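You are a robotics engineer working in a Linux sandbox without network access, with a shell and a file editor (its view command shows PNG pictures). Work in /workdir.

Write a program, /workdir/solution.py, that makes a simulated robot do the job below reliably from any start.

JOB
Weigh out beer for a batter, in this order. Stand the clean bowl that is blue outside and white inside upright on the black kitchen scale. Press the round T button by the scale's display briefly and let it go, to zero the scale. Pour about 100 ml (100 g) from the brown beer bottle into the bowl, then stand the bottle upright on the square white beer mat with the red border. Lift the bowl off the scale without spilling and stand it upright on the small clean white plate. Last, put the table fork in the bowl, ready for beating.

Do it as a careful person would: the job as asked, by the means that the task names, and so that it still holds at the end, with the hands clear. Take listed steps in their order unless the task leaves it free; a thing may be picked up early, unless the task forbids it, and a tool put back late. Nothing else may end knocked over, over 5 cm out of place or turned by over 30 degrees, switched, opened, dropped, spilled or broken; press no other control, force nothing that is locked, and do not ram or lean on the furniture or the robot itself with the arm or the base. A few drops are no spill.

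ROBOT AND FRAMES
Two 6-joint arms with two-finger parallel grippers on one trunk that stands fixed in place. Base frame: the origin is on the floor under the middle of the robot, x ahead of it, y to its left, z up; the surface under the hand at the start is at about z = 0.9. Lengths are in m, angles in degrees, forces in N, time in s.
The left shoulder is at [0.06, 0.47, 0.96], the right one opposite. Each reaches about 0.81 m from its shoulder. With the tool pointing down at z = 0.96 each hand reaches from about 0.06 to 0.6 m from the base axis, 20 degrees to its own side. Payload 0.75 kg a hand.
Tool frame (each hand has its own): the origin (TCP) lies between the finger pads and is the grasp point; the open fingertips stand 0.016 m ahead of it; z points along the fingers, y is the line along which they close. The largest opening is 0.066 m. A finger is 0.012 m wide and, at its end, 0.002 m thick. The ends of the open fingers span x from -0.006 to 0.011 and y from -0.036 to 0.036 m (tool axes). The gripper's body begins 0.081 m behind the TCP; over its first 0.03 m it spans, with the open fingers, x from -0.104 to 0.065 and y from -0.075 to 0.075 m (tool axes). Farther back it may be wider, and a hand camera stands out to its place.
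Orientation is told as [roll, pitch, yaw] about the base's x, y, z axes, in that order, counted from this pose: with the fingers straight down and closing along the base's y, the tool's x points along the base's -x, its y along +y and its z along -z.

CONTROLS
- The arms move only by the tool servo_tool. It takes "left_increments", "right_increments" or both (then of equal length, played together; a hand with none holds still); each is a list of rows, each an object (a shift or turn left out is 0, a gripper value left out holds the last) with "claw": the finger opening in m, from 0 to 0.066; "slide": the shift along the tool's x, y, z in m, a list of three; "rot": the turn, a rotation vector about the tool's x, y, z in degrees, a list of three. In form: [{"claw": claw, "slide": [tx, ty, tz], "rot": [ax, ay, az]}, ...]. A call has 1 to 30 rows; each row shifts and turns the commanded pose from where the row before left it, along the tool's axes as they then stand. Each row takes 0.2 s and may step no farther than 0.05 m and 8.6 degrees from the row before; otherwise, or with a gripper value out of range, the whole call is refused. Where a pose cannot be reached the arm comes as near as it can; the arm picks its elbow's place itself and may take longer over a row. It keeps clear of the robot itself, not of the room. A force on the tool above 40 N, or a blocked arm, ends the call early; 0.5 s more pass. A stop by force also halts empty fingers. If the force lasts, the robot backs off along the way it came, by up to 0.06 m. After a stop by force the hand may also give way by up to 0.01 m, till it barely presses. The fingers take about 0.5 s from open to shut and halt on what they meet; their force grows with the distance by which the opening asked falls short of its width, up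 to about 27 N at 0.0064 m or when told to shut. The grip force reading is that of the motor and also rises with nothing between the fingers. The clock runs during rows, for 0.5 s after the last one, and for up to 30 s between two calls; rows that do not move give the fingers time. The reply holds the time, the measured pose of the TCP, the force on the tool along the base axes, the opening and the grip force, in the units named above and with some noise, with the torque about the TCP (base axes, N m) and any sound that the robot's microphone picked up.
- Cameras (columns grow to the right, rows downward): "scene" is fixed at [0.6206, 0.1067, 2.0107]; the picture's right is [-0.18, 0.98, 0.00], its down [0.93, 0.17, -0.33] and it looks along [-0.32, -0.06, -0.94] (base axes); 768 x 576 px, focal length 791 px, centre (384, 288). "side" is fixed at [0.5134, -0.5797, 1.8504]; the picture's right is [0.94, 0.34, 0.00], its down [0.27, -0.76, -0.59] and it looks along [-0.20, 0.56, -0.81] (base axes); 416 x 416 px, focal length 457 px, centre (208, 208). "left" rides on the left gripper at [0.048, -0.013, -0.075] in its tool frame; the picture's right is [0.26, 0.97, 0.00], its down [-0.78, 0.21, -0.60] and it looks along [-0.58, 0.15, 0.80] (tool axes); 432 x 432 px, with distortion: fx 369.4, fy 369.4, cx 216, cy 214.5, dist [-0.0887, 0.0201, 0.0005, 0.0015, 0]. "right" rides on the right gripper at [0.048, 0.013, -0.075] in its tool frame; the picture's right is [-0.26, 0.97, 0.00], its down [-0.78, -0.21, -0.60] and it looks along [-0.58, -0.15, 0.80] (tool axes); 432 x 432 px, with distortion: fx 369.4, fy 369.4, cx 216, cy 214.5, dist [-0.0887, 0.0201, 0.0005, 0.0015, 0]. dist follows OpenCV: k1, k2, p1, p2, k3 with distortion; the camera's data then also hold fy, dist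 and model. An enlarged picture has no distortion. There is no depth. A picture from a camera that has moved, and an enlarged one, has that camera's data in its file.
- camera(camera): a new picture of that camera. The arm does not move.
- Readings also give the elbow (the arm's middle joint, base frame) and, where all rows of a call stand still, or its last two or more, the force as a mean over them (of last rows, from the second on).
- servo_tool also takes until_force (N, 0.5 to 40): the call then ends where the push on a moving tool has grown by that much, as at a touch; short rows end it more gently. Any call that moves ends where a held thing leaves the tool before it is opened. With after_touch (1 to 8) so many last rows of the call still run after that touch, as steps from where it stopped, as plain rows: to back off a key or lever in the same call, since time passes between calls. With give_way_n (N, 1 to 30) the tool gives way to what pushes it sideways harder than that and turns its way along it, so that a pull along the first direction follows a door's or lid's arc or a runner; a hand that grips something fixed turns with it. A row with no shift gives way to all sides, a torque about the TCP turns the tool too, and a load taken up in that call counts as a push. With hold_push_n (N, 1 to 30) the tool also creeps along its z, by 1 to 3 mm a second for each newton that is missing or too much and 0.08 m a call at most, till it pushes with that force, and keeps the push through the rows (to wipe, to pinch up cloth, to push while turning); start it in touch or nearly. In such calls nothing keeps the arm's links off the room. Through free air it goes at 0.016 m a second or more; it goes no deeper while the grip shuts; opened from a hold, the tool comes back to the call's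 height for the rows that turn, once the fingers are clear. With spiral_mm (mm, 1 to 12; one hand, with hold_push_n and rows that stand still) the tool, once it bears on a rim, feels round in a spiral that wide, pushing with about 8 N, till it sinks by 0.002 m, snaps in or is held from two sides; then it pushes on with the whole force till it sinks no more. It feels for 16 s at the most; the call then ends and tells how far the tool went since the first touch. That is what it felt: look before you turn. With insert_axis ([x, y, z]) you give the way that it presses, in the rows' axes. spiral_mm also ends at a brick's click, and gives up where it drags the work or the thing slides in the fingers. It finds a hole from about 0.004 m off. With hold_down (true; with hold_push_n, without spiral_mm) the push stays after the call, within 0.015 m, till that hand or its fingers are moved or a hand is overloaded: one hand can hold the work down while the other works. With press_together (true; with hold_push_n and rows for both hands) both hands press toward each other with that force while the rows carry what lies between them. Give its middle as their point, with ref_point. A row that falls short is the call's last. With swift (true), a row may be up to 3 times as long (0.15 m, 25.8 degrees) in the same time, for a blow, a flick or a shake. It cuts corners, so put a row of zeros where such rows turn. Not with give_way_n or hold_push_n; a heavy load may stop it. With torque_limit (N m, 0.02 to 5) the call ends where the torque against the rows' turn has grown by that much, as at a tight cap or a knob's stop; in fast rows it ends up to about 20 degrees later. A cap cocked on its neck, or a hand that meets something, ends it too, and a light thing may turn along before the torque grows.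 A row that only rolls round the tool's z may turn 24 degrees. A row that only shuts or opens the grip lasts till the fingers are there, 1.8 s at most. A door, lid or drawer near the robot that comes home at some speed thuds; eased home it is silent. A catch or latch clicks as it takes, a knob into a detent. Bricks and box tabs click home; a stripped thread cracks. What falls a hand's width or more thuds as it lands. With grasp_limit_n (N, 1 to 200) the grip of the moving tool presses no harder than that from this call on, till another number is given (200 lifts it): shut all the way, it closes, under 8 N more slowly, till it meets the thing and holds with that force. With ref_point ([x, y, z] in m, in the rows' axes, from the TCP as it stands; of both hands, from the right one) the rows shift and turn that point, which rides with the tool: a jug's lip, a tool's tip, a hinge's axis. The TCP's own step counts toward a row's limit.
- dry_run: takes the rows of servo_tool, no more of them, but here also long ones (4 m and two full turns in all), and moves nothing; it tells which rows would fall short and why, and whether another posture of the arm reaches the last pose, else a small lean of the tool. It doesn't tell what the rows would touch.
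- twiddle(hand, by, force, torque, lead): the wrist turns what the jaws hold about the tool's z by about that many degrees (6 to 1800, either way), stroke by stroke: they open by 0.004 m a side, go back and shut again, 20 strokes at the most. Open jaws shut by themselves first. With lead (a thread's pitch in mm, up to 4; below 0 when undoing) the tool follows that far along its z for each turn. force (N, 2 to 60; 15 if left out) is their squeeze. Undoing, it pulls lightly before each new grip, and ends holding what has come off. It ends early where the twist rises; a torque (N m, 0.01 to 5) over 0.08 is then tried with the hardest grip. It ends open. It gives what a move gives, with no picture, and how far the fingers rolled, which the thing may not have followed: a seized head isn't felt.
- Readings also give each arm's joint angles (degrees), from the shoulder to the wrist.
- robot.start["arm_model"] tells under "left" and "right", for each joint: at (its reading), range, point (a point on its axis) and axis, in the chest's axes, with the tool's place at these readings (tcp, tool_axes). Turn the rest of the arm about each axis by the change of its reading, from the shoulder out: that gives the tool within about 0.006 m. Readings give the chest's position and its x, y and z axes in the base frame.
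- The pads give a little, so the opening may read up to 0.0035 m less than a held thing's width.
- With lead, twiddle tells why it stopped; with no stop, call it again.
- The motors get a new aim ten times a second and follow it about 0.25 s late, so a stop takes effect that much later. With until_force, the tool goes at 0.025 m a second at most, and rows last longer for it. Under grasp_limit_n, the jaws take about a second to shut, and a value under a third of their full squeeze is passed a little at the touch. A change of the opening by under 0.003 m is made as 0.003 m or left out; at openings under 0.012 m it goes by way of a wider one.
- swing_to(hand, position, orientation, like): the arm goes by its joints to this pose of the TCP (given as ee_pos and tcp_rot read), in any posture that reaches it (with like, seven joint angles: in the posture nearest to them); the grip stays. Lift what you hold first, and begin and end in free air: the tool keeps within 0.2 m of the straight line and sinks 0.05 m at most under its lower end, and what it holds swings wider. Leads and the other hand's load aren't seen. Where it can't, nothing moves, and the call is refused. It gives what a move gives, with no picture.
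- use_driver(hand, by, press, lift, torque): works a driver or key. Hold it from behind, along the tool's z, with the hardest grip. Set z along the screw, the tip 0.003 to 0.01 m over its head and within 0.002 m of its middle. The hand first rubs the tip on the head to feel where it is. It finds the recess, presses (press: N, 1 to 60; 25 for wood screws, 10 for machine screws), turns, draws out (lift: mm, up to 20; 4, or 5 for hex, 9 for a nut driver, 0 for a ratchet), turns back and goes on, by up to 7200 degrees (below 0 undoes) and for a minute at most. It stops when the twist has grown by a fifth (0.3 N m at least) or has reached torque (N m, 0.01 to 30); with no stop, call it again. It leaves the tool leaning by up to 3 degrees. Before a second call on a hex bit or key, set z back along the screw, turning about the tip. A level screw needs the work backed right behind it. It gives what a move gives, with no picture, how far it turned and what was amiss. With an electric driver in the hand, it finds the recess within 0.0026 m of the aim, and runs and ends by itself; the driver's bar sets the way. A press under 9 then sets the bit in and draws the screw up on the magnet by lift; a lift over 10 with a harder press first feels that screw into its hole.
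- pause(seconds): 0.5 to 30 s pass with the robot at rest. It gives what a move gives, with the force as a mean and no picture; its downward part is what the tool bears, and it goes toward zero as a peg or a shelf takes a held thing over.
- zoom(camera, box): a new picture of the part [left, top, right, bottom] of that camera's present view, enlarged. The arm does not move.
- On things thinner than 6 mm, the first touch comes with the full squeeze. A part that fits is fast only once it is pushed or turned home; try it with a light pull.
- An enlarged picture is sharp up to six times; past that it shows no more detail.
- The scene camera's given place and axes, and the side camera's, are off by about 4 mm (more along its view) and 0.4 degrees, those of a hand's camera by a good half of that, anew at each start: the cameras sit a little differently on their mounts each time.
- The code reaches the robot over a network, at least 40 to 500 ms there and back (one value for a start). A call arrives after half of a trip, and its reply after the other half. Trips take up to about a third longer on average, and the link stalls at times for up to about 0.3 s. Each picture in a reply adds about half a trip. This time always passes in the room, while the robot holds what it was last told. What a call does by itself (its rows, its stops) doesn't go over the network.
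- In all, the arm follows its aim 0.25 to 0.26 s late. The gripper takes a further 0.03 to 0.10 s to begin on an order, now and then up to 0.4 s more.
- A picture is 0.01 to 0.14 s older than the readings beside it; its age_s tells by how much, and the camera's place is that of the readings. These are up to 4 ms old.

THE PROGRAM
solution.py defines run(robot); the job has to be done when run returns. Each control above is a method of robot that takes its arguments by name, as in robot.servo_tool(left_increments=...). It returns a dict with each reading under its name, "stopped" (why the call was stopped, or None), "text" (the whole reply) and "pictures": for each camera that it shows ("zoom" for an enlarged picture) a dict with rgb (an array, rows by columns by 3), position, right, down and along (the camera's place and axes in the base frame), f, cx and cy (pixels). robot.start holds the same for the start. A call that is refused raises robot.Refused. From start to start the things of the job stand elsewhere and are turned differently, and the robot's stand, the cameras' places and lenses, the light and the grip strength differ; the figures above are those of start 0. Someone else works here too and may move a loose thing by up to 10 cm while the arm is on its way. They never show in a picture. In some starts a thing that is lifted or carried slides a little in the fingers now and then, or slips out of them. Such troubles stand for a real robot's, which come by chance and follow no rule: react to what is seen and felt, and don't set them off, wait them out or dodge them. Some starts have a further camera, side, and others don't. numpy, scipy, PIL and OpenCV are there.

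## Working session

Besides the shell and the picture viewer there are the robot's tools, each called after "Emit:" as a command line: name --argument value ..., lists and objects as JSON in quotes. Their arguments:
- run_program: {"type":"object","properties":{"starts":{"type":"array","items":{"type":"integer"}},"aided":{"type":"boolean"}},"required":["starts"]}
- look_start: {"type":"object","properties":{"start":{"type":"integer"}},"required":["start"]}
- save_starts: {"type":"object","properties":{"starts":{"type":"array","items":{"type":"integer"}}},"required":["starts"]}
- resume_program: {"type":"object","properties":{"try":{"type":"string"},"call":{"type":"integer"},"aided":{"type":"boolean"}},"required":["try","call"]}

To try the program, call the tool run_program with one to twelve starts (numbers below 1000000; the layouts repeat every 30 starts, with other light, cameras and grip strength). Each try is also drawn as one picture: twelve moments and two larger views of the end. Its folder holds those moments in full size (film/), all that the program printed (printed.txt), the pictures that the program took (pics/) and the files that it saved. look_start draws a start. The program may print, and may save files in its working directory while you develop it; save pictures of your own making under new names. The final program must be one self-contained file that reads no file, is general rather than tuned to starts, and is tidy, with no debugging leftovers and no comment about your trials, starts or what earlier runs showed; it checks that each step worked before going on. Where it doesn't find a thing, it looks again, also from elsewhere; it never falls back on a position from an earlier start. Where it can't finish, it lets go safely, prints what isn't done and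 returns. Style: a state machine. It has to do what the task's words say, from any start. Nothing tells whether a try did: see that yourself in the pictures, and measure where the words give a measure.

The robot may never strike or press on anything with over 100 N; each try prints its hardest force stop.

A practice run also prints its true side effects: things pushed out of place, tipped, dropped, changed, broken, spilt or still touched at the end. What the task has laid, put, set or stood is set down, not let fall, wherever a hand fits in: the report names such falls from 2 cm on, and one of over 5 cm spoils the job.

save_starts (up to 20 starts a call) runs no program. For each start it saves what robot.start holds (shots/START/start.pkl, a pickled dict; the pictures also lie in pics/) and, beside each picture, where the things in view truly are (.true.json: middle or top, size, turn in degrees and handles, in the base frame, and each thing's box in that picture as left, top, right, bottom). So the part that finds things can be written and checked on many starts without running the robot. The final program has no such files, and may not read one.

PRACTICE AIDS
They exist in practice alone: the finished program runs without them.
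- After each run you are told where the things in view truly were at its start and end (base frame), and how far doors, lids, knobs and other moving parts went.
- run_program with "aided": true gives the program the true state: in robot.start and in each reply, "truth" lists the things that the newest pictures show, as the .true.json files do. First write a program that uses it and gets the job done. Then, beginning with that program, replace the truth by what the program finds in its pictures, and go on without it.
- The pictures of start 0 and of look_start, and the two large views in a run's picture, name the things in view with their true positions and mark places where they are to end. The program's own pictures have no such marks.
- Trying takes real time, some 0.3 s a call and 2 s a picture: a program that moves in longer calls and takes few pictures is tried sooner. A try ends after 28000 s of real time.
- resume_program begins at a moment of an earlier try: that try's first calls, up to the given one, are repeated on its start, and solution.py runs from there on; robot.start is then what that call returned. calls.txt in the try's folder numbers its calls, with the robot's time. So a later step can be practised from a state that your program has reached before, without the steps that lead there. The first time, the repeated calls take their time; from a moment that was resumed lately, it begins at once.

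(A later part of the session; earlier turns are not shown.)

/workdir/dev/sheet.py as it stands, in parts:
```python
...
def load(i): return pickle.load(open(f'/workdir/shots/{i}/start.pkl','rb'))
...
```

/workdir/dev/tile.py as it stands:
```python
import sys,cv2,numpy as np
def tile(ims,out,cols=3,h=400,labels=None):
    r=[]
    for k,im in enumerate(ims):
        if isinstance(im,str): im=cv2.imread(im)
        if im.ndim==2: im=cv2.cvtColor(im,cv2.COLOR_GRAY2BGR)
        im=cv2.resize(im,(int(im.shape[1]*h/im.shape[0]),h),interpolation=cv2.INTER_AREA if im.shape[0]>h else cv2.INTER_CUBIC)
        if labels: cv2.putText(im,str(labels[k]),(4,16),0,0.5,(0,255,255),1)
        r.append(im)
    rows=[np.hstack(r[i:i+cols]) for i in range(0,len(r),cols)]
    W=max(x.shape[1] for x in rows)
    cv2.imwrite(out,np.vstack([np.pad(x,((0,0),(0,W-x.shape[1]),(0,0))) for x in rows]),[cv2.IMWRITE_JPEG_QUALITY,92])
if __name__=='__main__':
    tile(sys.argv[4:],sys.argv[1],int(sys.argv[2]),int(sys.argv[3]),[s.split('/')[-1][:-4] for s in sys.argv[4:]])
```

View /workdir/runs/020_start9915/film.png

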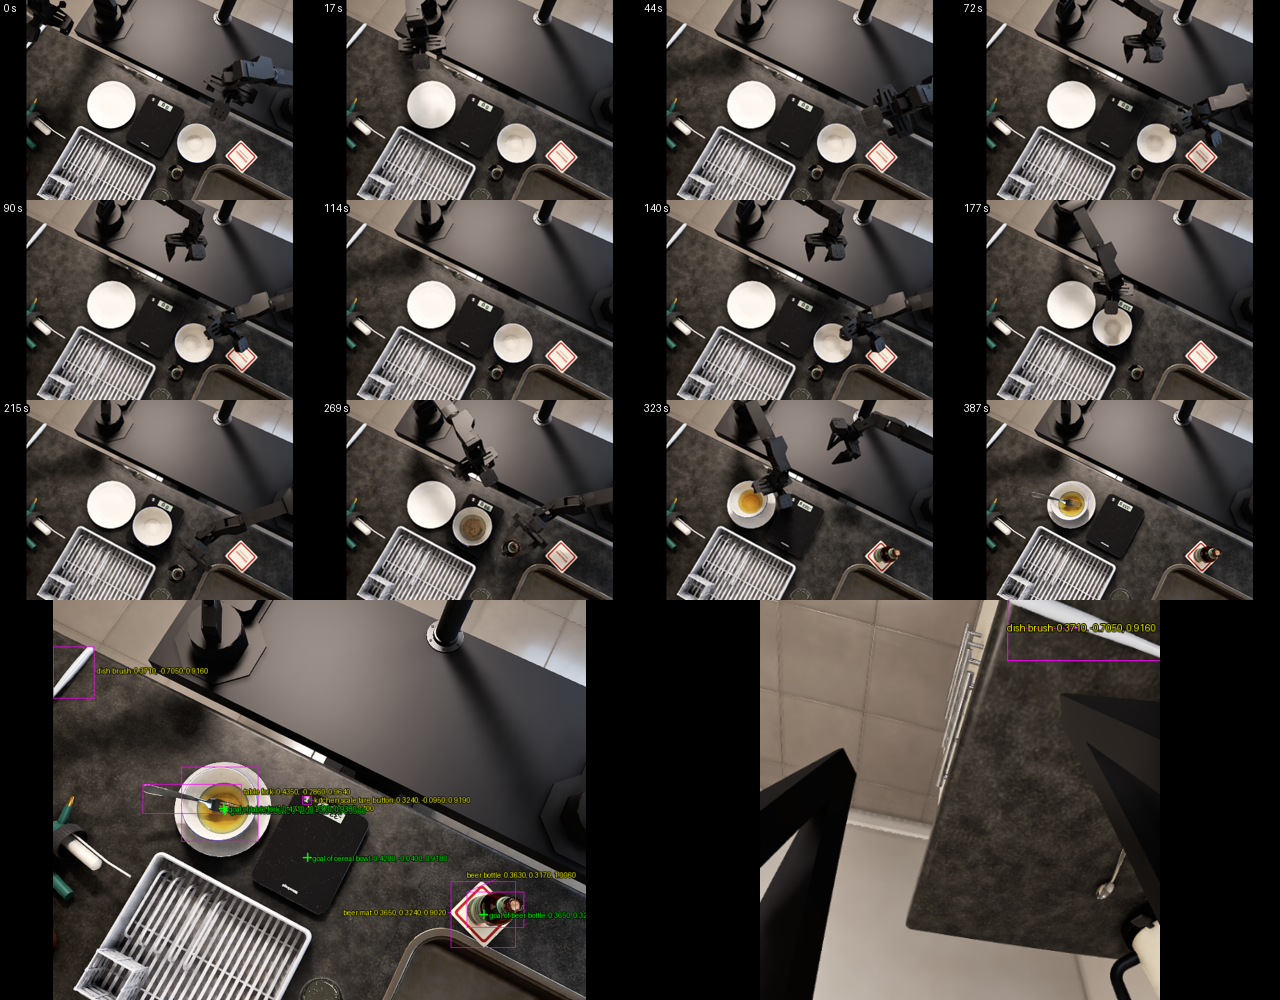

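```bash
cd /workdir/dev; cat > t62.py <<'E'
import sys,glob,json,os,re,numpy as np,cv2
from tile import tile
runs=sorted(glob.glob(f'/workdir/runs/{sys.argv[1]}_*'),key=lambda r:int(r.split('start')[-1]))
ims,labs,ends,el=[],[],[],[]
for r in runs:
    n=r.split('start')[-1]
    z=[p for p in sorted(glob.glob(r+'/pics/*_zoom.json')) if json.load(open(p))['position'][2]<1.5]
    for p,tag in ((z[0],'before T'),(z[1],'after T'),(z[-1],'poured')):
        ims.append(cv2.imread(p[:-4]+'png')); labs.append(f'{n} {tag}')
    ends.append(sorted(glob.glob(r+'/film/*.png'))[-1]); el.append(n)
tile(ims,'/workdir/view/a.jpg',9,190,labs); tile(ends,'/workdir/view/b.jpg',4,375,el)
E
python3 t62.py 020
```

```text
(no output)
```

View /workdir/view/a.jpg

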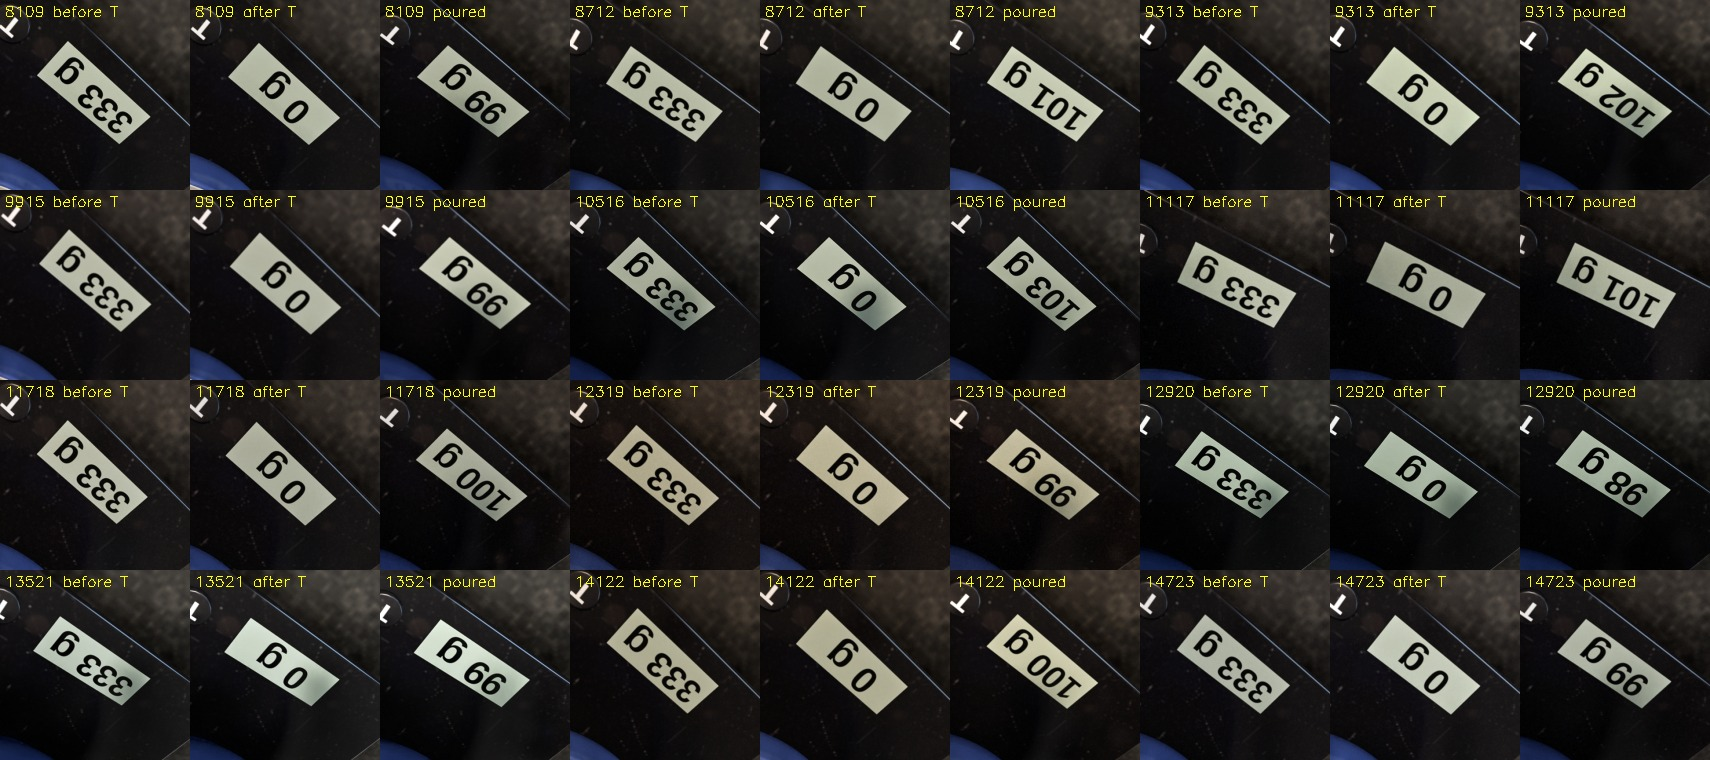

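View /workdir/view/b.jpg

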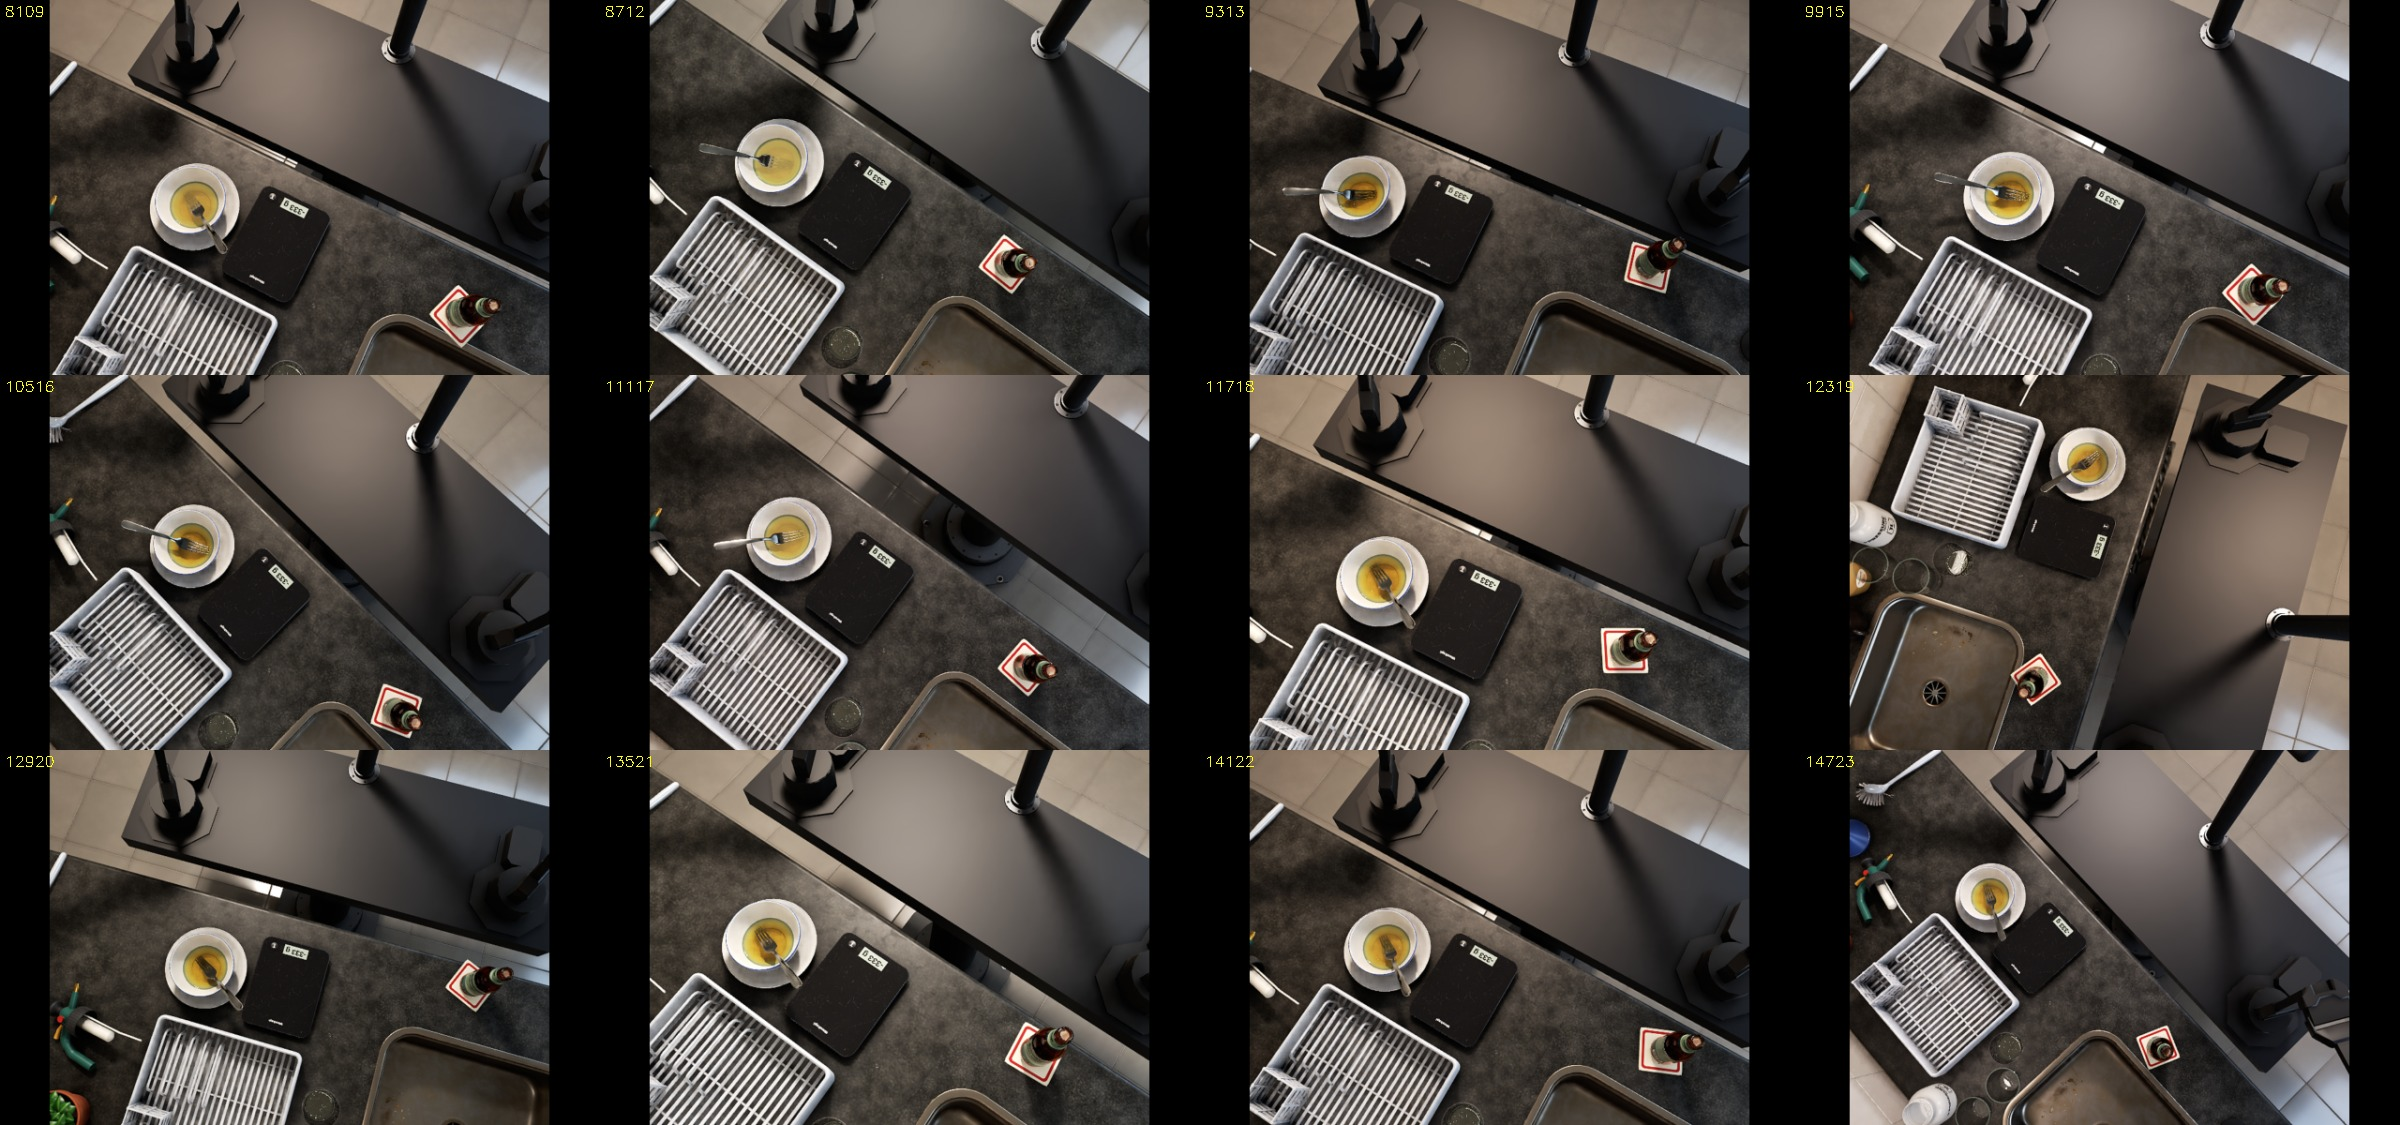

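Emit:
run_program --starts '[15324,15925,16526,17127,17728,18329,18900,19503,20105,20708,21311,21914]'

```text
start 15324: the program ran to its end; ended at 396 s after 283 calls; force stops 0; side effects: none; picture: runs/021_start15324/film.png
truly, at the start (base frame, m): cereal bowl middle [0.323, 0.211, 0.934], turned -132.0 degrees; kitchen scale pan top [0.428, -0.04, 0.918], turned -90.0 degrees; kitchen scale tare button middle [0.324, -0.095, 0.919], slid to -0.0 (shut 0.0, open 0.002); beer bottle middle [0.491, 0.098, 1.004], turned 177.0 degrees; beer mat middle [0.345, 0.442, 0.901], turned 138.0 degrees; side plate top [0.408, -0.258, 0.906], turned -88.0 degrees; table fork middle [0.248, -0.182, 0.907], turned -89.0 degrees; side plate middle [0.408, -0.258, 0.91], turned -88.0 degrees; dish brush middle [0.371, -0.705, 0.916], turned 0.0 degrees; kitchen scale middle [0.41, -0.04, 0.909], turned -90.0 degrees; relief valve middle [0.628, -0.513, 0.96], slid to -0.0 (shut 0.0, open 0.008); sprayer plunger middle [0.615, -0.529, 0.928], slid to 0.0 (shut 0.0, open 0.085); sprayer pump head middle [0.639, -0.422, 0.945], turned -5.0 degrees; funnel middle [0.605, -0.665, 0.962], turned -90.0 degrees; patterned tumbler middle [0.652, 0.109, 0.946], turned -78.0 degrees; thumb lever middle [0.661, -0.53, 0.912], turned to -0.0 degrees (shut 0.0, open 14.0)
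truly, at the end (base frame, m): cereal bowl middle [0.421, -0.253, 0.94], turned 177.0 degrees; kitchen scale pan top [0.428, -0.04, 0.918], turned -90.0 degrees; kitchen scale tare button middle [0.324, -0.095, 0.919], slid to -0.0 (shut 0.0, open 0.002); beer bottle middle [0.345, 0.441, 1.005], turned -126.0 degrees; beer mat middle [0.345, 0.442, 0.901], turned 138.0 degrees; side plate top [0.408, -0.258, 0.906], turned -88.0 degrees; table fork middle [0.457, -0.212, 0.963], turned -132.0 degrees; sink plug middle [0.365, 0.68, 0.913], turned -90.0 degrees; dish brush middle [0.371, -0.705, 0.916], turned 0.0 degrees; spoon middle [0.375, 0.85, 0.909], turned -78.0 degrees
truly, parts that move: kitchen scale tare button slides from 0 (shut) to 2 (open) mm: -0 at the start, -0 to -0 on the way, -0 at the end; relief valve slides from 0 (shut) to 8 (open) mm: -0 at the start, -0 to -0 on the way, -0 at the end; sprayer plunger slides from 0 (shut) to 85 (open) mm: 0 at the start, 0 to 0 on the way, 0 at the end; thumb lever turns from 0 (shut) to 14 (open) degrees: -0 at the start, -0 to -0 on the way, -0 at the end; mixer tap spout turns from 0 (shut) to 60 (open) degrees: 24 at the start, 24 to 24 on the way, 24 at the end; soap pump slides from 0 (shut) to 11 (open) mm: -0 at the start, -0 to -0 on the way, -0 at the end
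   0.0 s  survey
   5.0 s  calibrate
  55.3 s  bowl to scale
 104.8 s  zero scale
 133.4 s  pour
 208.6 s  bottle to mat
 237.2 s  bowl to plate
 279.7 s  fork to bowl
 300.6 s  trouble: the fork is not where it was
 315.0 s  fork to bowl
 335.0 s  trouble: the fork is no longer in the hand
 350.2 s  fork to bowl
 394.1 s  inspect
Done. The scale showed 99 g of beer.

start 15925: the program ran to its end; ended at 351 s after 241 calls; force stops 0; side effects: none; picture: runs/021_start15925/film.png
truly, at the start (base frame, m): cereal bowl middle [0.308, 0.162, 0.934], turned 97.0 degrees; kitchen scale pan top [0.428, -0.04, 0.918], turned -90.0 degrees; kitchen scale tare button middle [0.324, -0.095, 0.919], slid to -0.0 (shut 0.0, open 0.002); beer bottle middle [0.506, 0.132, 1.004], turned -94.0 degrees; beer mat middle [0.308, 0.36, 0.901], turned 137.0 degrees; side plate top [0.42, -0.24, 0.906], turned -90.0 degrees; table fork middle [0.28, -0.219, 0.907], turned -90.0 degrees; dish brush middle [0.371, -0.705, 0.916], turned 0.0 degrees; side plate middle [0.42, -0.24, 0.91], turned -90.0 degrees; kitchen scale middle [0.41, -0.04, 0.909], turned -90.0 degrees; relief valve middle [0.628, -0.513, 0.96], slid to -0.0 (shut 0.0, open 0.008); sprayer plunger middle [0.615, -0.529, 0.928], slid to 0.0 (shut 0.0, open 0.085); sprayer pump head middle [0.639, -0.422, 0.945], turned -5.0 degrees; funnel middle [0.605, -0.665, 0.962], turned -90.0 degrees; thumb lever middle [0.661, -0.53, 0.912], turned to -0.0 degrees (shut 0.0, open 14.0); patterned tumbler middle [0.652, 0.109, 0.946], turned -78.0 degrees
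truly, at the end (base frame, m): cereal bowl middle [0.42, -0.238, 0.94], turned 51.0 degrees; kitchen scale pan top [0.428, -0.04, 0.918], turned -90.0 degrees; kitchen scale tare button middle [0.324, -0.095, 0.919], slid to -0.0 (shut 0.0, open 0.002); beer bottle middle [0.305, 0.357, 1.005], turned -65.0 degrees; beer mat middle [0.308, 0.36, 0.901], turned 137.0 degrees; side plate top [0.42, -0.24, 0.906], turned -90.0 degrees; table fork middle [0.447, -0.19, 0.963], turned -119.0 degrees; dish brush middle [0.371, -0.705, 0.916], turned 0.0 degrees
truly, parts that move: kitchen scale tare button slides from 0 (shut) to 2 (open) mm: -0 at the start, -0 to -0 on the way, -0 at the end; relief valve slides from 0 (shut) to 8 (open) mm: -0 at the start, -0 to -0 on the way, -0 at the end; sprayer plunger slides from 0 (shut) to 85 (open) mm: 0 at the start, 0 to 0 on the way, 0 at the end; thumb lever turns from 0 (shut) to 14 (open) degrees: -0 at the start, -0 to -0 on the way, -0 at the end; soap pump slides from 0 (shut) to 11 (open) mm: -0 at the start, -0 to -0 on the way, -0 at the end; dishwasher start button slides from 0 (shut) to 2 (open) mm: -0 at the start, -0 to -0 on the way, -0 at the end; dishwasher door turns from 0 (shut) to 88 (open) degrees: -0 at the start, -0 to -0 on the way, -0 at the end
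   0.0 s  survey
   5.0 s  calibrate
  55.7 s  bowl to scale
 106.1 s  zero scale
 135.5 s  pour
 220.7 s  bottle to mat
 250.1 s  bowl to plate
 296.1 s  fork to bowl
 348.3 s  inspect
Done. The scale showed 103 g of beer.

start 16526: the program ran to its end; ended at 406 s after 232 calls; force stops 0; side effects: none; picture: runs/021_start16526/film.png
truly, at the start (base frame, m): cereal bowl middle [0.37, 0.128, 0.934], turned 89.0 degrees; kitchen scale pan top [0.428, -0.09, 0.918], turned -90.0 degrees; kitchen scale tare button middle [0.324, -0.145, 0.919], slid to -0.0 (shut 0.0, open 0.002); beer bottle middle [0.51, 0.134, 1.004], turned -155.0 degrees; beer mat middle [0.313, 0.279, 0.901], turned 4.0 degrees; side plate top [0.42, -0.29, 0.906], turned -90.0 degrees; table fork middle [0.28, -0.269, 0.907], turned -90.0 degrees; kitchen scale middle [0.41, -0.09, 0.909], turned -90.0 degrees; side plate middle [0.42, -0.29, 0.91], turned -90.0 degrees
truly, at the end (base frame, m): cereal bowl middle [0.421, -0.288, 0.94], turned 34.0 degrees; kitchen scale pan top [0.428, -0.09, 0.918], turned -90.0 degrees; kitchen scale tare button middle [0.324, -0.145, 0.919], slid to -0.0 (shut 0.0, open 0.002); beer bottle middle [0.313, 0.277, 1.005], turned -133.0 degrees; beer mat middle [0.313, 0.279, 0.901], turned 4.0 degrees; side plate top [0.42, -0.29, 0.906], turned -90.0 degrees; table fork middle [0.445, -0.244, 0.964], turned -120.0 degrees; dish brush middle [0.371, -0.755, 0.916], turned 0.0 degrees
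truly, parts that move: kitchen scale tare button slides from 0 (shut) to 2 (open) mm: -0 at the start, -0 to -0 on the way, -0 at the end; sprayer plunger slides from 0 (shut) to 85 (open) mm: 0 at the start, 0 to 0 on the way, 0 at the end; dishwasher start button slides from 0 (shut) to 2 (open) mm: -0 at the start, -0 to -0 on the way, -0 at the end; dishwasher door turns from 0 (shut) to 88 (open) degrees: -0 at the start, -0 to -0 on the way, -0 at the end; relief valve slides from 0 (shut) to 8 (open) mm: -0 at the start, -0 to -0 on the way, -0 at the end
   0.0 s  survey
   6.7 s  calibrate
  60.5 s  bowl to scale
 132.4 s  zero scale
 174.6 s  pour
 270.5 s  bottle to mat
 300.7 s  bowl to plate
 350.9 s  fork to bowl
 402.2 s  inspect
Done. The scale showed 100 g of beer.

start 17127: the program ran to its end; ended at 323 s after 236 calls; force stops 0; side effects: none; picture: runs/021_start17127/film.png
truly, at the start (base frame, m): cereal bowl middle [0.351, 0.202, 0.934], turned -128.0 degrees; kitchen scale pan top [0.428, -0.04, 0.918], turned -90.0 degrees; kitchen scale tare button middle [0.324, -0.095, 0.919], slid to -0.0 (shut 0.0, open 0.002); beer bottle middle [0.535, 0.126, 1.004], turned -58.0 degrees; beer mat middle [0.345, 0.428, 0.901], turned 28.0 degrees; side plate top [0.42, -0.24, 0.906], turned -90.0 degrees; table fork middle [0.258, -0.26, 0.907], turned -101.0 degrees; dish brush middle [0.371, -0.705, 0.916], turned 0.0 degrees; side plate middle [0.42, -0.24, 0.91], turned -90.0 degrees; relief valve middle [0.628, -0.513, 0.96], slid to -0.0 (shut 0.0, open 0.008); kitchen scale middle [0.41, -0.04, 0.909], turned -90.0 degrees; sprayer plunger middle [0.615, -0.529, 0.928], slid to 0.0 (shut 0.0, open 0.085);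 sprayer pump head middle [0.639, -0.422, 0.945], turned -5.0 degrees; funnel middle [0.605, -0.665, 0.962], turned -90.0 degrees; thumb lever middle [0.661, -0.53, 0.912], turned to -0.0 degrees (shut 0.0, open 14.0)
truly, at the end (base frame, m): cereal bowl middle [0.419, -0.238, 0.94], turned 179.0 degrees; kitchen scale pan top [0.428, -0.04, 0.918], turned -90.0 degrees; kitchen scale tare button middle [0.324, -0.095, 0.919], slid to -0.0 (shut 0.0, open 0.002); beer bottle middle [0.349, 0.422, 1.005], turned -11.0 degrees; beer mat middle [0.345, 0.428, 0.901], turned 28.0 degrees; side plate top [0.42, -0.24, 0.906], turned -90.0 degrees; table fork middle [0.457, -0.198, 0.963], turned -132.0 degrees; sink plug middle [0.365, 0.68, 0.913], turned -90.0 degrees; dish brush middle [0.371, -0.705, 0.916], turned 0.0 degrees
truly, parts that move: kitchen scale tare button slides from 0 (shut) to 2 (open) mm: -0 at the start, -0 to -0 on the way, -0 at the end; relief valve slides from 0 (shut) to 8 (open) mm: -0 at the start, -0 to -0 on the way, -0 at the end; sprayer plunger slides from 0 (shut) to 85 (open) mm: 0 at the start, 0 to 0 on the way, 0 at the end; thumb lever turns from 0 (shut) to 14 (open) degrees: -0 at the start, -0 to -0 on the way, -0 at the end; soap pump slides from 0 (shut) to 11 (open) mm: -0 at the start, -0 to -0 on the way, -0 at the end; dishwasher start button slides from 0 (shut) to 2 (open) mm: -0 at the start, -0 to -0 on the way, -0 at the end; dishwasher door turns from 0 (shut) to 88 (open) degrees: -0 at the start, -0 to -0 on the way, -0 at the end
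   0.0 s  survey
   5.0 s  calibrate
  55.7 s  bowl to scale
 104.0 s  zero scale
 130.8 s  pour
 206.9 s  bottle to mat
 235.6 s  bowl to plate
 275.7 s  fork to bowl
 320.8 s  inspect
Done. The scale showed 96 g of beer.

start 17728: the program ran to its end; ended at 353 s after 236 calls; force stops 0; side effects: none; picture: runs/021_start17728/film.png
truly, at the start (base frame, m): cereal bowl middle [0.422, 0.164, 0.934], turned -169.0 degrees; kitchen scale pan top [0.428, -0.04, 0.918], turned -90.0 degrees; kitchen scale tare button middle [0.324, -0.095, 0.919], slid to -0.0 (shut 0.0, open 0.002); beer bottle middle [0.576, 0.174, 1.004], turned -90.0 degrees; beer mat middle [0.319, 0.424, 0.901], turned -178.0 degrees; side plate top [0.42, -0.24, 0.906], turned -90.0 degrees; table fork middle [0.26, -0.201, 0.907], turned -89.0 degrees; dish brush middle [0.371, -0.705, 0.916], turned 0.0 degrees; side plate middle [0.42, -0.24, 0.91], turned -90.0 degrees; kitchen scale middle [0.41, -0.04, 0.909], turned -90.0 degrees; relief valve middle [0.628, -0.513, 0.96], slid to -0.0 (shut 0.0, open 0.008); sprayer plunger middle [0.615, -0.529, 0.928], slid to 0.0 (shut 0.0, open 0.085); sprayer pump head middle [0.639, -0.422, 0.945], turned -5.0 degrees; funnel middle [0.605, -0.665, 0.962], turned -90.0 degrees; thumb lever middle [0.661, -0.53, 0.912], turned to -0.0 degrees (shut 0.0, open 14.0); patterned tumbler middle [0.652, 0.109, 0.946], turned -78.0 degrees
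truly, at the end (base frame, m): cereal bowl middle [0.419, -0.24, 0.94], turned 139.0 degrees; kitchen scale pan top [0.428, -0.04, 0.918], turned -90.0 degrees; kitchen scale tare button middle [0.324, -0.095, 0.919], slid to -0.0 (shut 0.0, open 0.002); beer bottle middle [0.318, 0.421, 1.005], turned -63.0 degrees; beer mat middle [0.319, 0.424, 0.901], turned -178.0 degrees; side plate top [0.42, -0.24, 0.906], turned -90.0 degrees; table fork middle [0.447, -0.194, 0.964], turned -120.0 degrees; sink plug middle [0.365, 0.68, 0.913], turned -90.0 degrees; dish brush middle [0.371, -0.705, 0.916], turned 0.0 degrees; spoon middle [0.375, 0.85, 0.909], turned -78.0 degrees
truly, parts that move: kitchen scale tare button slides from 0 (shut) to 2 (open) mm: -0 at the start, -0 to -0 on the way, -0 at the end; relief valve slides from 0 (shut) to 8 (open) mm: -0 at the start, -0 to -0 on the way, -0 at the end; sprayer plunger slides from 0 (shut) to 85 (open) mm: 0 at the start, 0 to 0 on the way, 0 at the end; thumb lever turns from 0 (shut) to 14 (open) degrees: -0 at the start, -0 to -0 on the way, -0 at the end; dishwasher program dial turns from 0 (shut) to 240 (open) degrees: 0 at the start, 0 to 0 on the way, 0 at the end; soap pump slides from 0 (shut) to 11 (open) mm: -0 at the start, -0 to -0 on the way, -0 at the end; dishwasher start button slides from 0 (shut) to 2 (open) mm: -0 at the start, -0 to -0 on the way, -0 at the end
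   0.0 s  survey
   5.1 s  calibrate
  56.7 s  bowl to scale
 109.6 s  zero scale
 138.0 s  pour
 222.5 s  bottle to mat
 252.2 s  bowl to plate
 298.5 s  fork to bowl
 350.1 s  inspect
Done. The scale showed 99 g of beer.

start 18329: the program ran to its end; ended at 336 s after 243 calls; force stops 0; side effects: none; picture: runs/021_start18329/film.png
truly, at the start (base frame, m): cereal bowl middle [0.318, 0.113, 0.934], turned 24.0 degrees; kitchen scale pan top [0.428, -0.09, 0.918], turned -90.0 degrees; kitchen scale tare button middle [0.324, -0.145, 0.919], slid to -0.0 (shut 0.0, open 0.002); beer bottle middle [0.479, 0.105, 1.004], turned -150.0 degrees; beer mat middle [0.272, 0.308, 0.901], turned 171.0 degrees; side plate top [0.42, -0.29, 0.906], turned -90.0 degrees; table fork middle [0.28, -0.269, 0.907], turned -90.0 degrees; kitchen scale middle [0.41, -0.09, 0.909], turned -90.0 degrees; side plate middle [0.42, -0.29, 0.91], turned -90.0 degrees
truly, at the end (base frame, m): cereal bowl middle [0.42, -0.29, 0.94], turned -39.0 degrees; kitchen scale pan top [0.428, -0.09, 0.918], turned -90.0 degrees; kitchen scale tare button middle [0.324, -0.145, 0.919], slid to -0.0 (shut 0.0, open 0.002); beer bottle middle [0.269, 0.303, 1.005], turned -130.0 degrees; beer mat middle [0.272, 0.308, 0.901], turned 171.0 degrees; side plate top [0.42, -0.29, 0.906], turned -90.0 degrees; table fork middle [0.445, -0.243, 0.964], turned -119.0 degrees; dish brush middle [0.371, -0.755, 0.916], turned 0.0 degrees
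truly, parts that move: kitchen scale tare button slides from 0 (shut) to 2 (open) mm: -0 at the start, -0 to -0 on the way, -0 at the end; relief valve slides from 0 (shut) to 8 (open) mm: -0 at the start, -0 to -0 on the way, -0 at the end; sprayer plunger slides from 0 (shut) to 85 (open) mm: 0 at the start, 0 to 0 on the way, 0 at the end; dishwasher power button slides from 0 (shut) to 2 (open) mm: -0 at the start, -0 to -0 on the way, -0 at the end; dishwasher program dial turns from 0 (shut) to 240 (open) degrees: 0 at the start, 0 to 0 on the way, 0 at the end; soap pump slides from 0 (shut) to 11 (open) mm: -0 at the start, -0 to -0 on the way, -0 at the end; thumb lever turns from 0 (shut) to 14 (open) degrees: -0 at the start, -0 to -0 on the way, -0 at the end; dishwasher start button slides from 0 (shut) to 2 (open) mm: -0 at the start, -0 to -0 on the way, -0 at the end
   0.0 s  survey
   6.3 s  calibrate
  53.2 s  bowl to scale
 114.8 s  zero scale
 149.2 s  pour
 218.1 s  bottle to mat
 244.4 s  bowl to plate
 288.1 s  fork to bowl
 334.4 s  inspect
Done. The scale showed 100 g of beer.

start 18900: the program ran to its end; ended at 320 s after 243 calls; force stops 0; side effects: none; picture: runs/021_start18900/film.png
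truly, at the start (base frame, m): cereal bowl middle [0.336, 0.206, 0.934], turned -51.0 degrees; kitchen scale pan top [0.428, -0.04, 0.918], turned -90.0 degrees; kitchen scale tare button middle [0.324, -0.095, 0.919], slid to -0.0 (shut 0.0, open 0.002); beer bottle middle [0.522, 0.165, 1.004], turned -103.0 degrees; beer mat middle [0.339, 0.39, 0.901], turned 51.0 degrees; side plate top [0.42, -0.24, 0.906], turned -90.0 degrees; table fork middle [0.261, -0.242, 0.907], turned -93.0 degrees; dish brush middle [0.371, -0.705, 0.916], turned 0.0 degrees; kitchen scale middle [0.41, -0.04, 0.909], turned -90.0 degrees; side plate middle [0.42, -0.24, 0.91], turned -90.0 degrees; relief valve middle [0.628, -0.513, 0.96], slid to -0.0 (shut 0.0, open 0.008); sprayer plunger middle [0.615, -0.529, 0.928], slid to 0.0 (shut 0.0, open 0.085); sprayer pump head middle [0.639, -0.422, 0.945], turned -5.0 degrees; funnel middle [0.605, -0.665, 0.962], turned -90.0 degrees; thumb lever middle [0.661, -0.53, 0.912], turned to -0.0 degrees (shut 0.0, open 14.0)
truly, at the end (base frame, m): cereal bowl middle [0.422, -0.243, 0.94], turned -106.0 degrees; kitchen scale pan top [0.428, -0.04, 0.918], turned -90.0 degrees; kitchen scale tare button middle [0.324, -0.095, 0.919], slid to -0.0 (shut 0.0, open 0.002); beer bottle middle [0.344, 0.386, 1.005], turned -68.0 degrees; beer mat middle [0.339, 0.39, 0.901], turned 51.0 degrees; side plate top [0.42, -0.24, 0.906], turned -90.0 degrees; table fork middle [0.448, -0.197, 0.964], turned -119.0 degrees; sink plug middle [0.365, 0.68, 0.913], turned -90.0 degrees; dish brush middle [0.371, -0.705, 0.916], turned 0.0 degrees; spoon middle [0.375, 0.85, 0.909], turned -78.0 degrees
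truly, parts that move: kitchen scale tare button slides from 0 (shut) to 2 (open) mm: -0 at the start, -0 to -0 on the way, -0 at the end; relief valve slides from 0 (shut) to 8 (open) mm: -0 at the start, -0 to -0 on the way, -0 at the end; sprayer plunger slides from 0 (shut) to 85 (open) mm: 0 at the start, 0 to 0 on the way, 0 at the end; thumb lever turns from 0 (shut) to 14 (open) degrees: -0 at the start, -0 to -0 on the way, -0 at the end; dishwasher start button slides from 0 (shut) to 2 (open) mm: -0 at the start, -0 to -0 on the way, -0 at the end; dishwasher door turns from 0 (shut) to 88 (open) degrees: -0 at the start, -0 to -0 on the way, -0 at the end
   0.0 s  survey
   5.1 s  calibrate
  54.6 s  bowl to scale
 103.1 s  zero scale
 129.0 s  pour
 202.0 s  bottle to mat
 230.0 s  bowl to plate
 273.3 s  fork to bowl
 317.9 s  inspect
Done. The scale showed 99 g of beer.

start 19503: the program ran to its end; ended at 367 s after 238 calls; force stops 0; side effects: none; picture: runs/021_start19503/film.png
truly, at the start (base frame, m): cereal bowl middle [0.389, 0.132, 0.934], turned 57.0 degrees; kitchen scale pan top [0.478, -0.09, 0.918], turned -90.0 degrees; kitchen scale tare button middle [0.374, -0.145, 0.919], slid to -0.0 (shut 0.0, open 0.002); beer bottle middle [0.553, 0.131, 1.004], turned 19.0 degrees; beer mat middle [0.345, 0.339, 0.901], turned -66.0 degrees; side plate top [0.47, -0.29, 0.906], turned -90.0 degrees; table fork middle [0.302, -0.34, 0.907], turned -93.0 degrees; kitchen scale middle [0.46, -0.09, 0.909], turned -90.0 degrees; side plate middle [0.47, -0.29, 0.91], turned -90.0 degrees; dishwasher program dial middle [0.298, -0.258, 0.777], turned to 0.0 degrees (shut 0.0, open 240.0)
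truly, at the end (base frame, m): cereal bowl middle [0.469, -0.289, 0.94], turned 2.0 degrees; kitchen scale pan top [0.478, -0.09, 0.918], turned -90.0 degrees; kitchen scale tare button middle [0.374, -0.145, 0.919], slid to -0.0 (shut 0.0, open 0.002); beer bottle middle [0.345, 0.34, 1.005], turned 49.0 degrees; beer mat middle [0.345, 0.339, 0.901], turned -66.0 degrees; side plate top [0.47, -0.29, 0.906], turned -90.0 degrees; table fork middle [0.498, -0.242, 0.963], turned -123.0 degrees; sink plug middle [0.415, 0.63, 0.913], turned -90.0 degrees; spoon middle [0.425, 0.8, 0.909], turned -78.0 degrees; dish brush middle [0.421, -0.755, 0.916], turned 0.0 degrees
truly, parts that move: kitchen scale tare button slides from 0 (shut) to 2 (open) mm: -0 at the start, -0 to -0 on the way, -0 at the end; dishwasher program dial turns from 0 (shut) to 240 (open) degrees: 0 at the start, 0 to 0 on the way, 0 at the end; dishwasher power button slides from 0 (shut) to 2 (open) mm: -0 at the start, -0 to -0 on the way, -0 at the end; dishwasher start button slides from 0 (shut) to 2 (open) mm: -0 at the start, -0 to -0 on the way, -0 at the end; sprayer plunger slides from 0 (shut) to 85 (open) mm: 0 at the start, 0 to 0 on the way, 0 at the end
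   0.0 s  survey
   6.5 s  calibrate
  56.9 s  bowl to scale
 116.6 s  zero scale
 154.4 s  pour
 234.5 s  bottle to mat
 263.6 s  bowl to plate
 313.3 s  fork to bowl
 363.9 s  inspect
Done. The scale showed 100 g of beer.

start 20105: the program ran to its end; ended at 368 s after 276 calls; force stops 0; side effects: none; picture: runs/021_start20105/film.png
truly, at the start (base frame, m): cereal bowl middle [0.392, 0.164, 0.934], turned 177.0 degrees; kitchen scale pan top [0.428, -0.04, 0.918], turned -90.0 degrees; kitchen scale tare button middle [0.324, -0.095, 0.919], slid to -0.0 (shut 0.0, open 0.002); beer bottle middle [0.528, 0.179, 1.004], turned 21.0 degrees; beer mat middle [0.282, 0.311, 0.901], turned 126.0 degrees; side plate top [0.42, -0.24, 0.906], turned -90.0 degrees; table fork middle [0.246, -0.233, 0.907], turned -91.0 degrees; kitchen scale middle [0.41, -0.04, 0.909], turned -90.0 degrees; side plate middle [0.42, -0.24, 0.91], turned -90.0 degrees
truly, at the end (base frame, m): cereal bowl middle [0.423, -0.24, 0.94], turned 128.0 degrees; kitchen scale pan top [0.428, -0.04, 0.918], turned -90.0 degrees; kitchen scale tare button middle [0.324, -0.095, 0.919], slid to -0.0 (shut 0.0, open 0.002); beer bottle middle [0.284, 0.31, 1.005], turned 23.0 degrees; beer mat middle [0.282, 0.311, 0.901], turned 126.0 degrees; side plate top [0.42, -0.24, 0.906], turned -90.0 degrees; table fork middle [0.451, -0.193, 0.963], turned -121.0 degrees; sink plug middle [0.365, 0.68, 0.913], turned -90.0 degrees; dish brush middle [0.371, -0.705, 0.916], turned 0.0 degrees
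truly, parts that move: kitchen scale tare button slides from 0 (shut) to 2 (open) mm: -0 at the start, -0 to -0 on the way, -0 at the end; relief valve slides from 0 (shut) to 8 (open) mm: -0 at the start, -0 to -0 on the way, -0 at the end; sprayer plunger slides from 0 (shut) to 85 (open) mm: 0 at the start, 0 to 0 on the way, 0 at the end; dishwasher start button slides from 0 (shut) to 2 (open) mm: -0 at the start, -0 to -0 on the way, -0 at the end; thumb lever turns from 0 (shut) to 14 (open) degrees: -0 at the start, -0 to -0 on the way, -0 at the end
   0.0 s  survey
   6.3 s  calibrate
  55.4 s  bowl to scale
 105.4 s  zero scale
 130.8 s  pour
 160.0 s  trouble: the bottle has slid in the fingers
 173.4 s  pour
 247.4 s  bottle to mat
 273.1 s  bowl to plate
 318.1 s  fork to bowl
 366.4 s  inspect
Done. The scale showed 100 g of beer.

start 20708: the program ran to its end; ended at 350 s after 243 calls; force stops 0; side effects: none; picture: runs/021_start20708/film.png
truly, at the start (base frame, m): cereal bowl middle [0.348, 0.13, 0.934], turned -20.0 degrees; kitchen scale pan top [0.428, -0.09, 0.918], turned -90.0 degrees; kitchen scale tare button middle [0.324, -0.145, 0.919], slid to -0.0 (shut 0.0, open 0.002); beer bottle middle [0.548, 0.127, 1.004], turned -51.0 degrees; beer mat middle [0.376, 0.291, 0.902], turned -4.0 degrees; side plate top [0.42, -0.29, 0.906], turned -90.0 degrees; table fork middle [0.266, -0.295, 0.907], turned -83.0 degrees; kitchen scale middle [0.41, -0.09, 0.909], turned -90.0 degrees; side plate middle [0.42, -0.29, 0.91], turned -90.0 degrees
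truly, at the end (base frame, m): cereal bowl middle [0.42, -0.288, 0.94], turned -73.0 degrees; kitchen scale pan top [0.428, -0.09, 0.918], turned -90.0 degrees; kitchen scale tare button middle [0.324, -0.145, 0.919], slid to -0.0 (shut 0.0, open 0.002); beer bottle middle [0.378, 0.288, 1.006], turned -36.0 degrees; beer mat middle [0.379, 0.289, 0.902], turned -4.0 degrees; side plate top [0.42, -0.29, 0.906], turned -90.0 degrees; table fork middle [0.446, -0.243, 0.964], turned -121.0 degrees; dish brush middle [0.371, -0.755, 0.916], turned 0.0 degrees
truly, parts that move: kitchen scale tare button slides from 0 (shut) to 2 (open) mm: -0 at the start, -0 to -0 on the way, -0 at the end; relief valve slides from 0 (shut) to 8 (open) mm: -0 at the start, -0 to -0 on the way, -0 at the end; sprayer plunger slides from 0 (shut) to 85 (open) mm: 0 at the start, 0 to 0 on the way, 0 at the end; dishwasher power button slides from 0 (shut) to 2 (open) mm: -0 at the start, -0 to -0 on the way, -0 at the end; dishwasher program dial turns from 0 (shut) to 240 (open) degrees: 0 at the start, 0 to 0 on the way, 0 at the end; dishwasher start button slides from 0 (shut) to 2 (open) mm: -0 at the start, -0 to -0 on the way, -0 at the end; thumb lever turns from 0 (shut) to 14 (open) degrees: -0 at the start, -0 to -0 on the way, -0 at the end; dishwasher door turns from 0 (shut) to 88 (open) degrees: -0 at the start, -0 to -0 on the way, -0 at the end
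   0.0 s  survey
   6.3 s  calibrate
  55.1 s  bowl to scale
 117.2 s  zero scale
 154.8 s  pour
 227.8 s  bottle to mat
 255.0 s  bowl to plate
 299.0 s  fork to bowl
 348.0 s  inspect
Done. The scale showed 99 g of beer.

start 21311: the program ran to its end; ended at 339 s after 235 calls; force stops 0; side effects: none; picture: runs/021_start21311/film.png
truly, at the start (base frame, m): cereal bowl middle [0.324, 0.161, 0.934], turned 91.0 degrees; kitchen scale pan top [0.428, -0.04, 0.918], turned -90.0 degrees; kitchen scale tare button middle [0.324, -0.095, 0.919], slid to -0.0 (shut 0.0, open 0.002); beer bottle middle [0.455, 0.165, 1.004], turned 160.0 degrees; beer mat middle [0.29, 0.372, 0.901], turned 164.0 degrees; side plate top [0.42, -0.24, 0.906], turned -90.0 degrees; table fork middle [0.28, -0.219, 0.907], turned -90.0 degrees; dish brush middle [0.371, -0.705, 0.916], turned 0.0 degrees; side plate middle [0.42, -0.24, 0.91], turned -90.0 degrees; kitchen scale middle [0.41, -0.04, 0.909], turned -90.0 degrees; relief valve middle [0.628, -0.513, 0.96], slid to -0.0 (shut 0.0, open 0.008); sprayer plunger middle [0.615, -0.529, 0.928], slid to 0.0 (shut 0.0, open 0.085); sprayer pump head middle [0.639, -0.422, 0.945], turned -5.0 degrees; funnel middle [0.605, -0.665, 0.962], turned -90.0 degrees; thumb lever middle [0.661, -0.53, 0.912], turned to -0.0 degrees (shut 0.0, open 14.0); patterned tumbler middle [0.652, 0.109, 0.946], turned -78.0 degrees
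truly, at the end (base frame, m): cereal bowl middle [0.422, -0.239, 0.94], turned 46.0 degrees; kitchen scale pan top [0.428, -0.04, 0.918], turned -90.0 degrees; kitchen scale tare button middle [0.324, -0.095, 0.919], slid to -0.0 (shut 0.0, open 0.002); beer bottle middle [0.286, 0.37, 1.005], turned -176.0 degrees; beer mat middle [0.29, 0.372, 0.901], turned 164.0 degrees; side plate top [0.42, -0.24, 0.906], turned -90.0 degrees; table fork middle [0.438, -0.189, 0.964], turned -109.0 degrees; sink plug middle [0.365, 0.68, 0.913], turned -90.0 degrees; dish brush middle [0.371, -0.705, 0.916], turned 0.0 degrees; spoon middle [0.375, 0.85, 0.909], turned -78.0 degrees
truly, parts that move: kitchen scale tare button slides from 0 (shut) to 2 (open) mm: -0 at the start, -0 to -0 on the way, -0 at the end; relief valve slides from 0 (shut) to 8 (open) mm: -0 at the start, -0 to -0 on the way, -0 at the end; sprayer plunger slides from 0 (shut) to 85 (open) mm: 0 at the start, 0 to 0 on the way, 0 at the end; thumb lever turns from 0 (shut) to 14 (open) degrees: -0 at the start, -0 to -0 on the way, -0 at the end; dishwasher program dial turns from 0 (shut) to 240 (open) degrees: 0 at the start, 0 to 0 on the way, 0 at the end; soap pump slides from 0 (shut) to 11 (open) mm: -0 at the start, -0 to -0 on the way, -0 at the end; dishwasher start button slides from 0 (shut) to 2 (open) mm: -0 at the start, -0 to -0 on the way, -0 at the end
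   0.0 s  survey
   5.0 s  calibrate
  54.8 s  bowl to scale
 106.9 s  zero scale
 133.8 s  pour
 210.3 s  bottle to mat
 238.4 s  bowl to plate
 285.2 s  fork to bowl
 336.2 s  inspect
Done. The scale showed 100 g of beer.

start 21914: the program ran to its end; ended at 345 s after 242 calls; force stops 0; side effects: none; picture: runs/021_start21914/film.png
truly, at the start (base frame, m): cereal bowl middle [0.335, 0.077, 0.934], turned -13.0 degrees; kitchen scale pan top [0.428, -0.14, 0.918], turned -90.0 degrees; kitchen scale tare button middle [0.324, -0.195, 0.919], slid to -0.0 (shut 0.0, open 0.002); beer bottle middle [0.546, 0.011, 1.004], turned 101.0 degrees; beer mat middle [0.289, 0.311, 0.901], turned 85.0 degrees; side plate top [0.411, -0.383, 0.906], turned -92.0 degrees; table fork middle [0.254, -0.394, 0.907], turned -87.0 degrees; kitchen scale middle [0.41, -0.14, 0.909], turned -90.0 degrees; sink plug middle [0.365, 0.58, 0.913], turned -90.0 degrees; side plate middle [0.411, -0.383, 0.91], turned -92.0 degrees; spoon middle [0.375, 0.75, 0.909], turned -78.0 degrees
truly, at the end (base frame, m): cereal bowl middle [0.411, -0.382, 0.94], turned -97.0 degrees; kitchen scale pan top [0.428, -0.14, 0.918], turned -90.0 degrees; kitchen scale tare button middle [0.324, -0.195, 0.919], slid to -0.0 (shut 0.0, open 0.002); beer bottle middle [0.289, 0.31, 1.005], turned 144.0 degrees; beer mat middle [0.289, 0.311, 0.901], turned 85.0 degrees; side plate top [0.411, -0.383, 0.906], turned -92.0 degrees; table fork middle [0.433, -0.336, 0.964], turned -121.0 degrees; sink plug middle [0.365, 0.58, 0.913], turned -90.0 degrees; dish brush middle [0.371, -0.805, 0.916], turned 0.0 degrees
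truly, parts that move: kitchen scale tare button slides from 0 (shut) to 2 (open) mm: -0 at the start, -0 to -0 on the way, -0 at the end; sprayer plunger slides from 0 (shut) to 85 (open) mm: 0 at the start, 0 to 0 on the way, 0 at the end; dishwasher power button slides from 0 (shut) to 2 (open) mm: -0 at the start, -0 to -0 on the way, -0 at the end; dishwasher program dial turns from 0 (shut) to 240 (open) degrees: 0 at the start, 0 to 0 on the way, 0 at the end; soap pump slides from 0 (shut) to 11 (open) mm: -0 at the start, -0 to -0 on the way, -0 at the end; dishwasher start button slides from 0 (shut) to 2 (open) mm: -0 at the start, -0 to -0 on the way, -0 at the end
   0.0 s  survey
   5.0 s  calibrate
  54.6 s  bowl to scale
 115.3 s  zero scale
 150.0 s  pour
 222.1 s  bottle to mat
 250.1 s  bowl to plate
 293.8 s  fork to bowl
 343.3 s  inspect
Done. The scale showed 100 g of beer.
```

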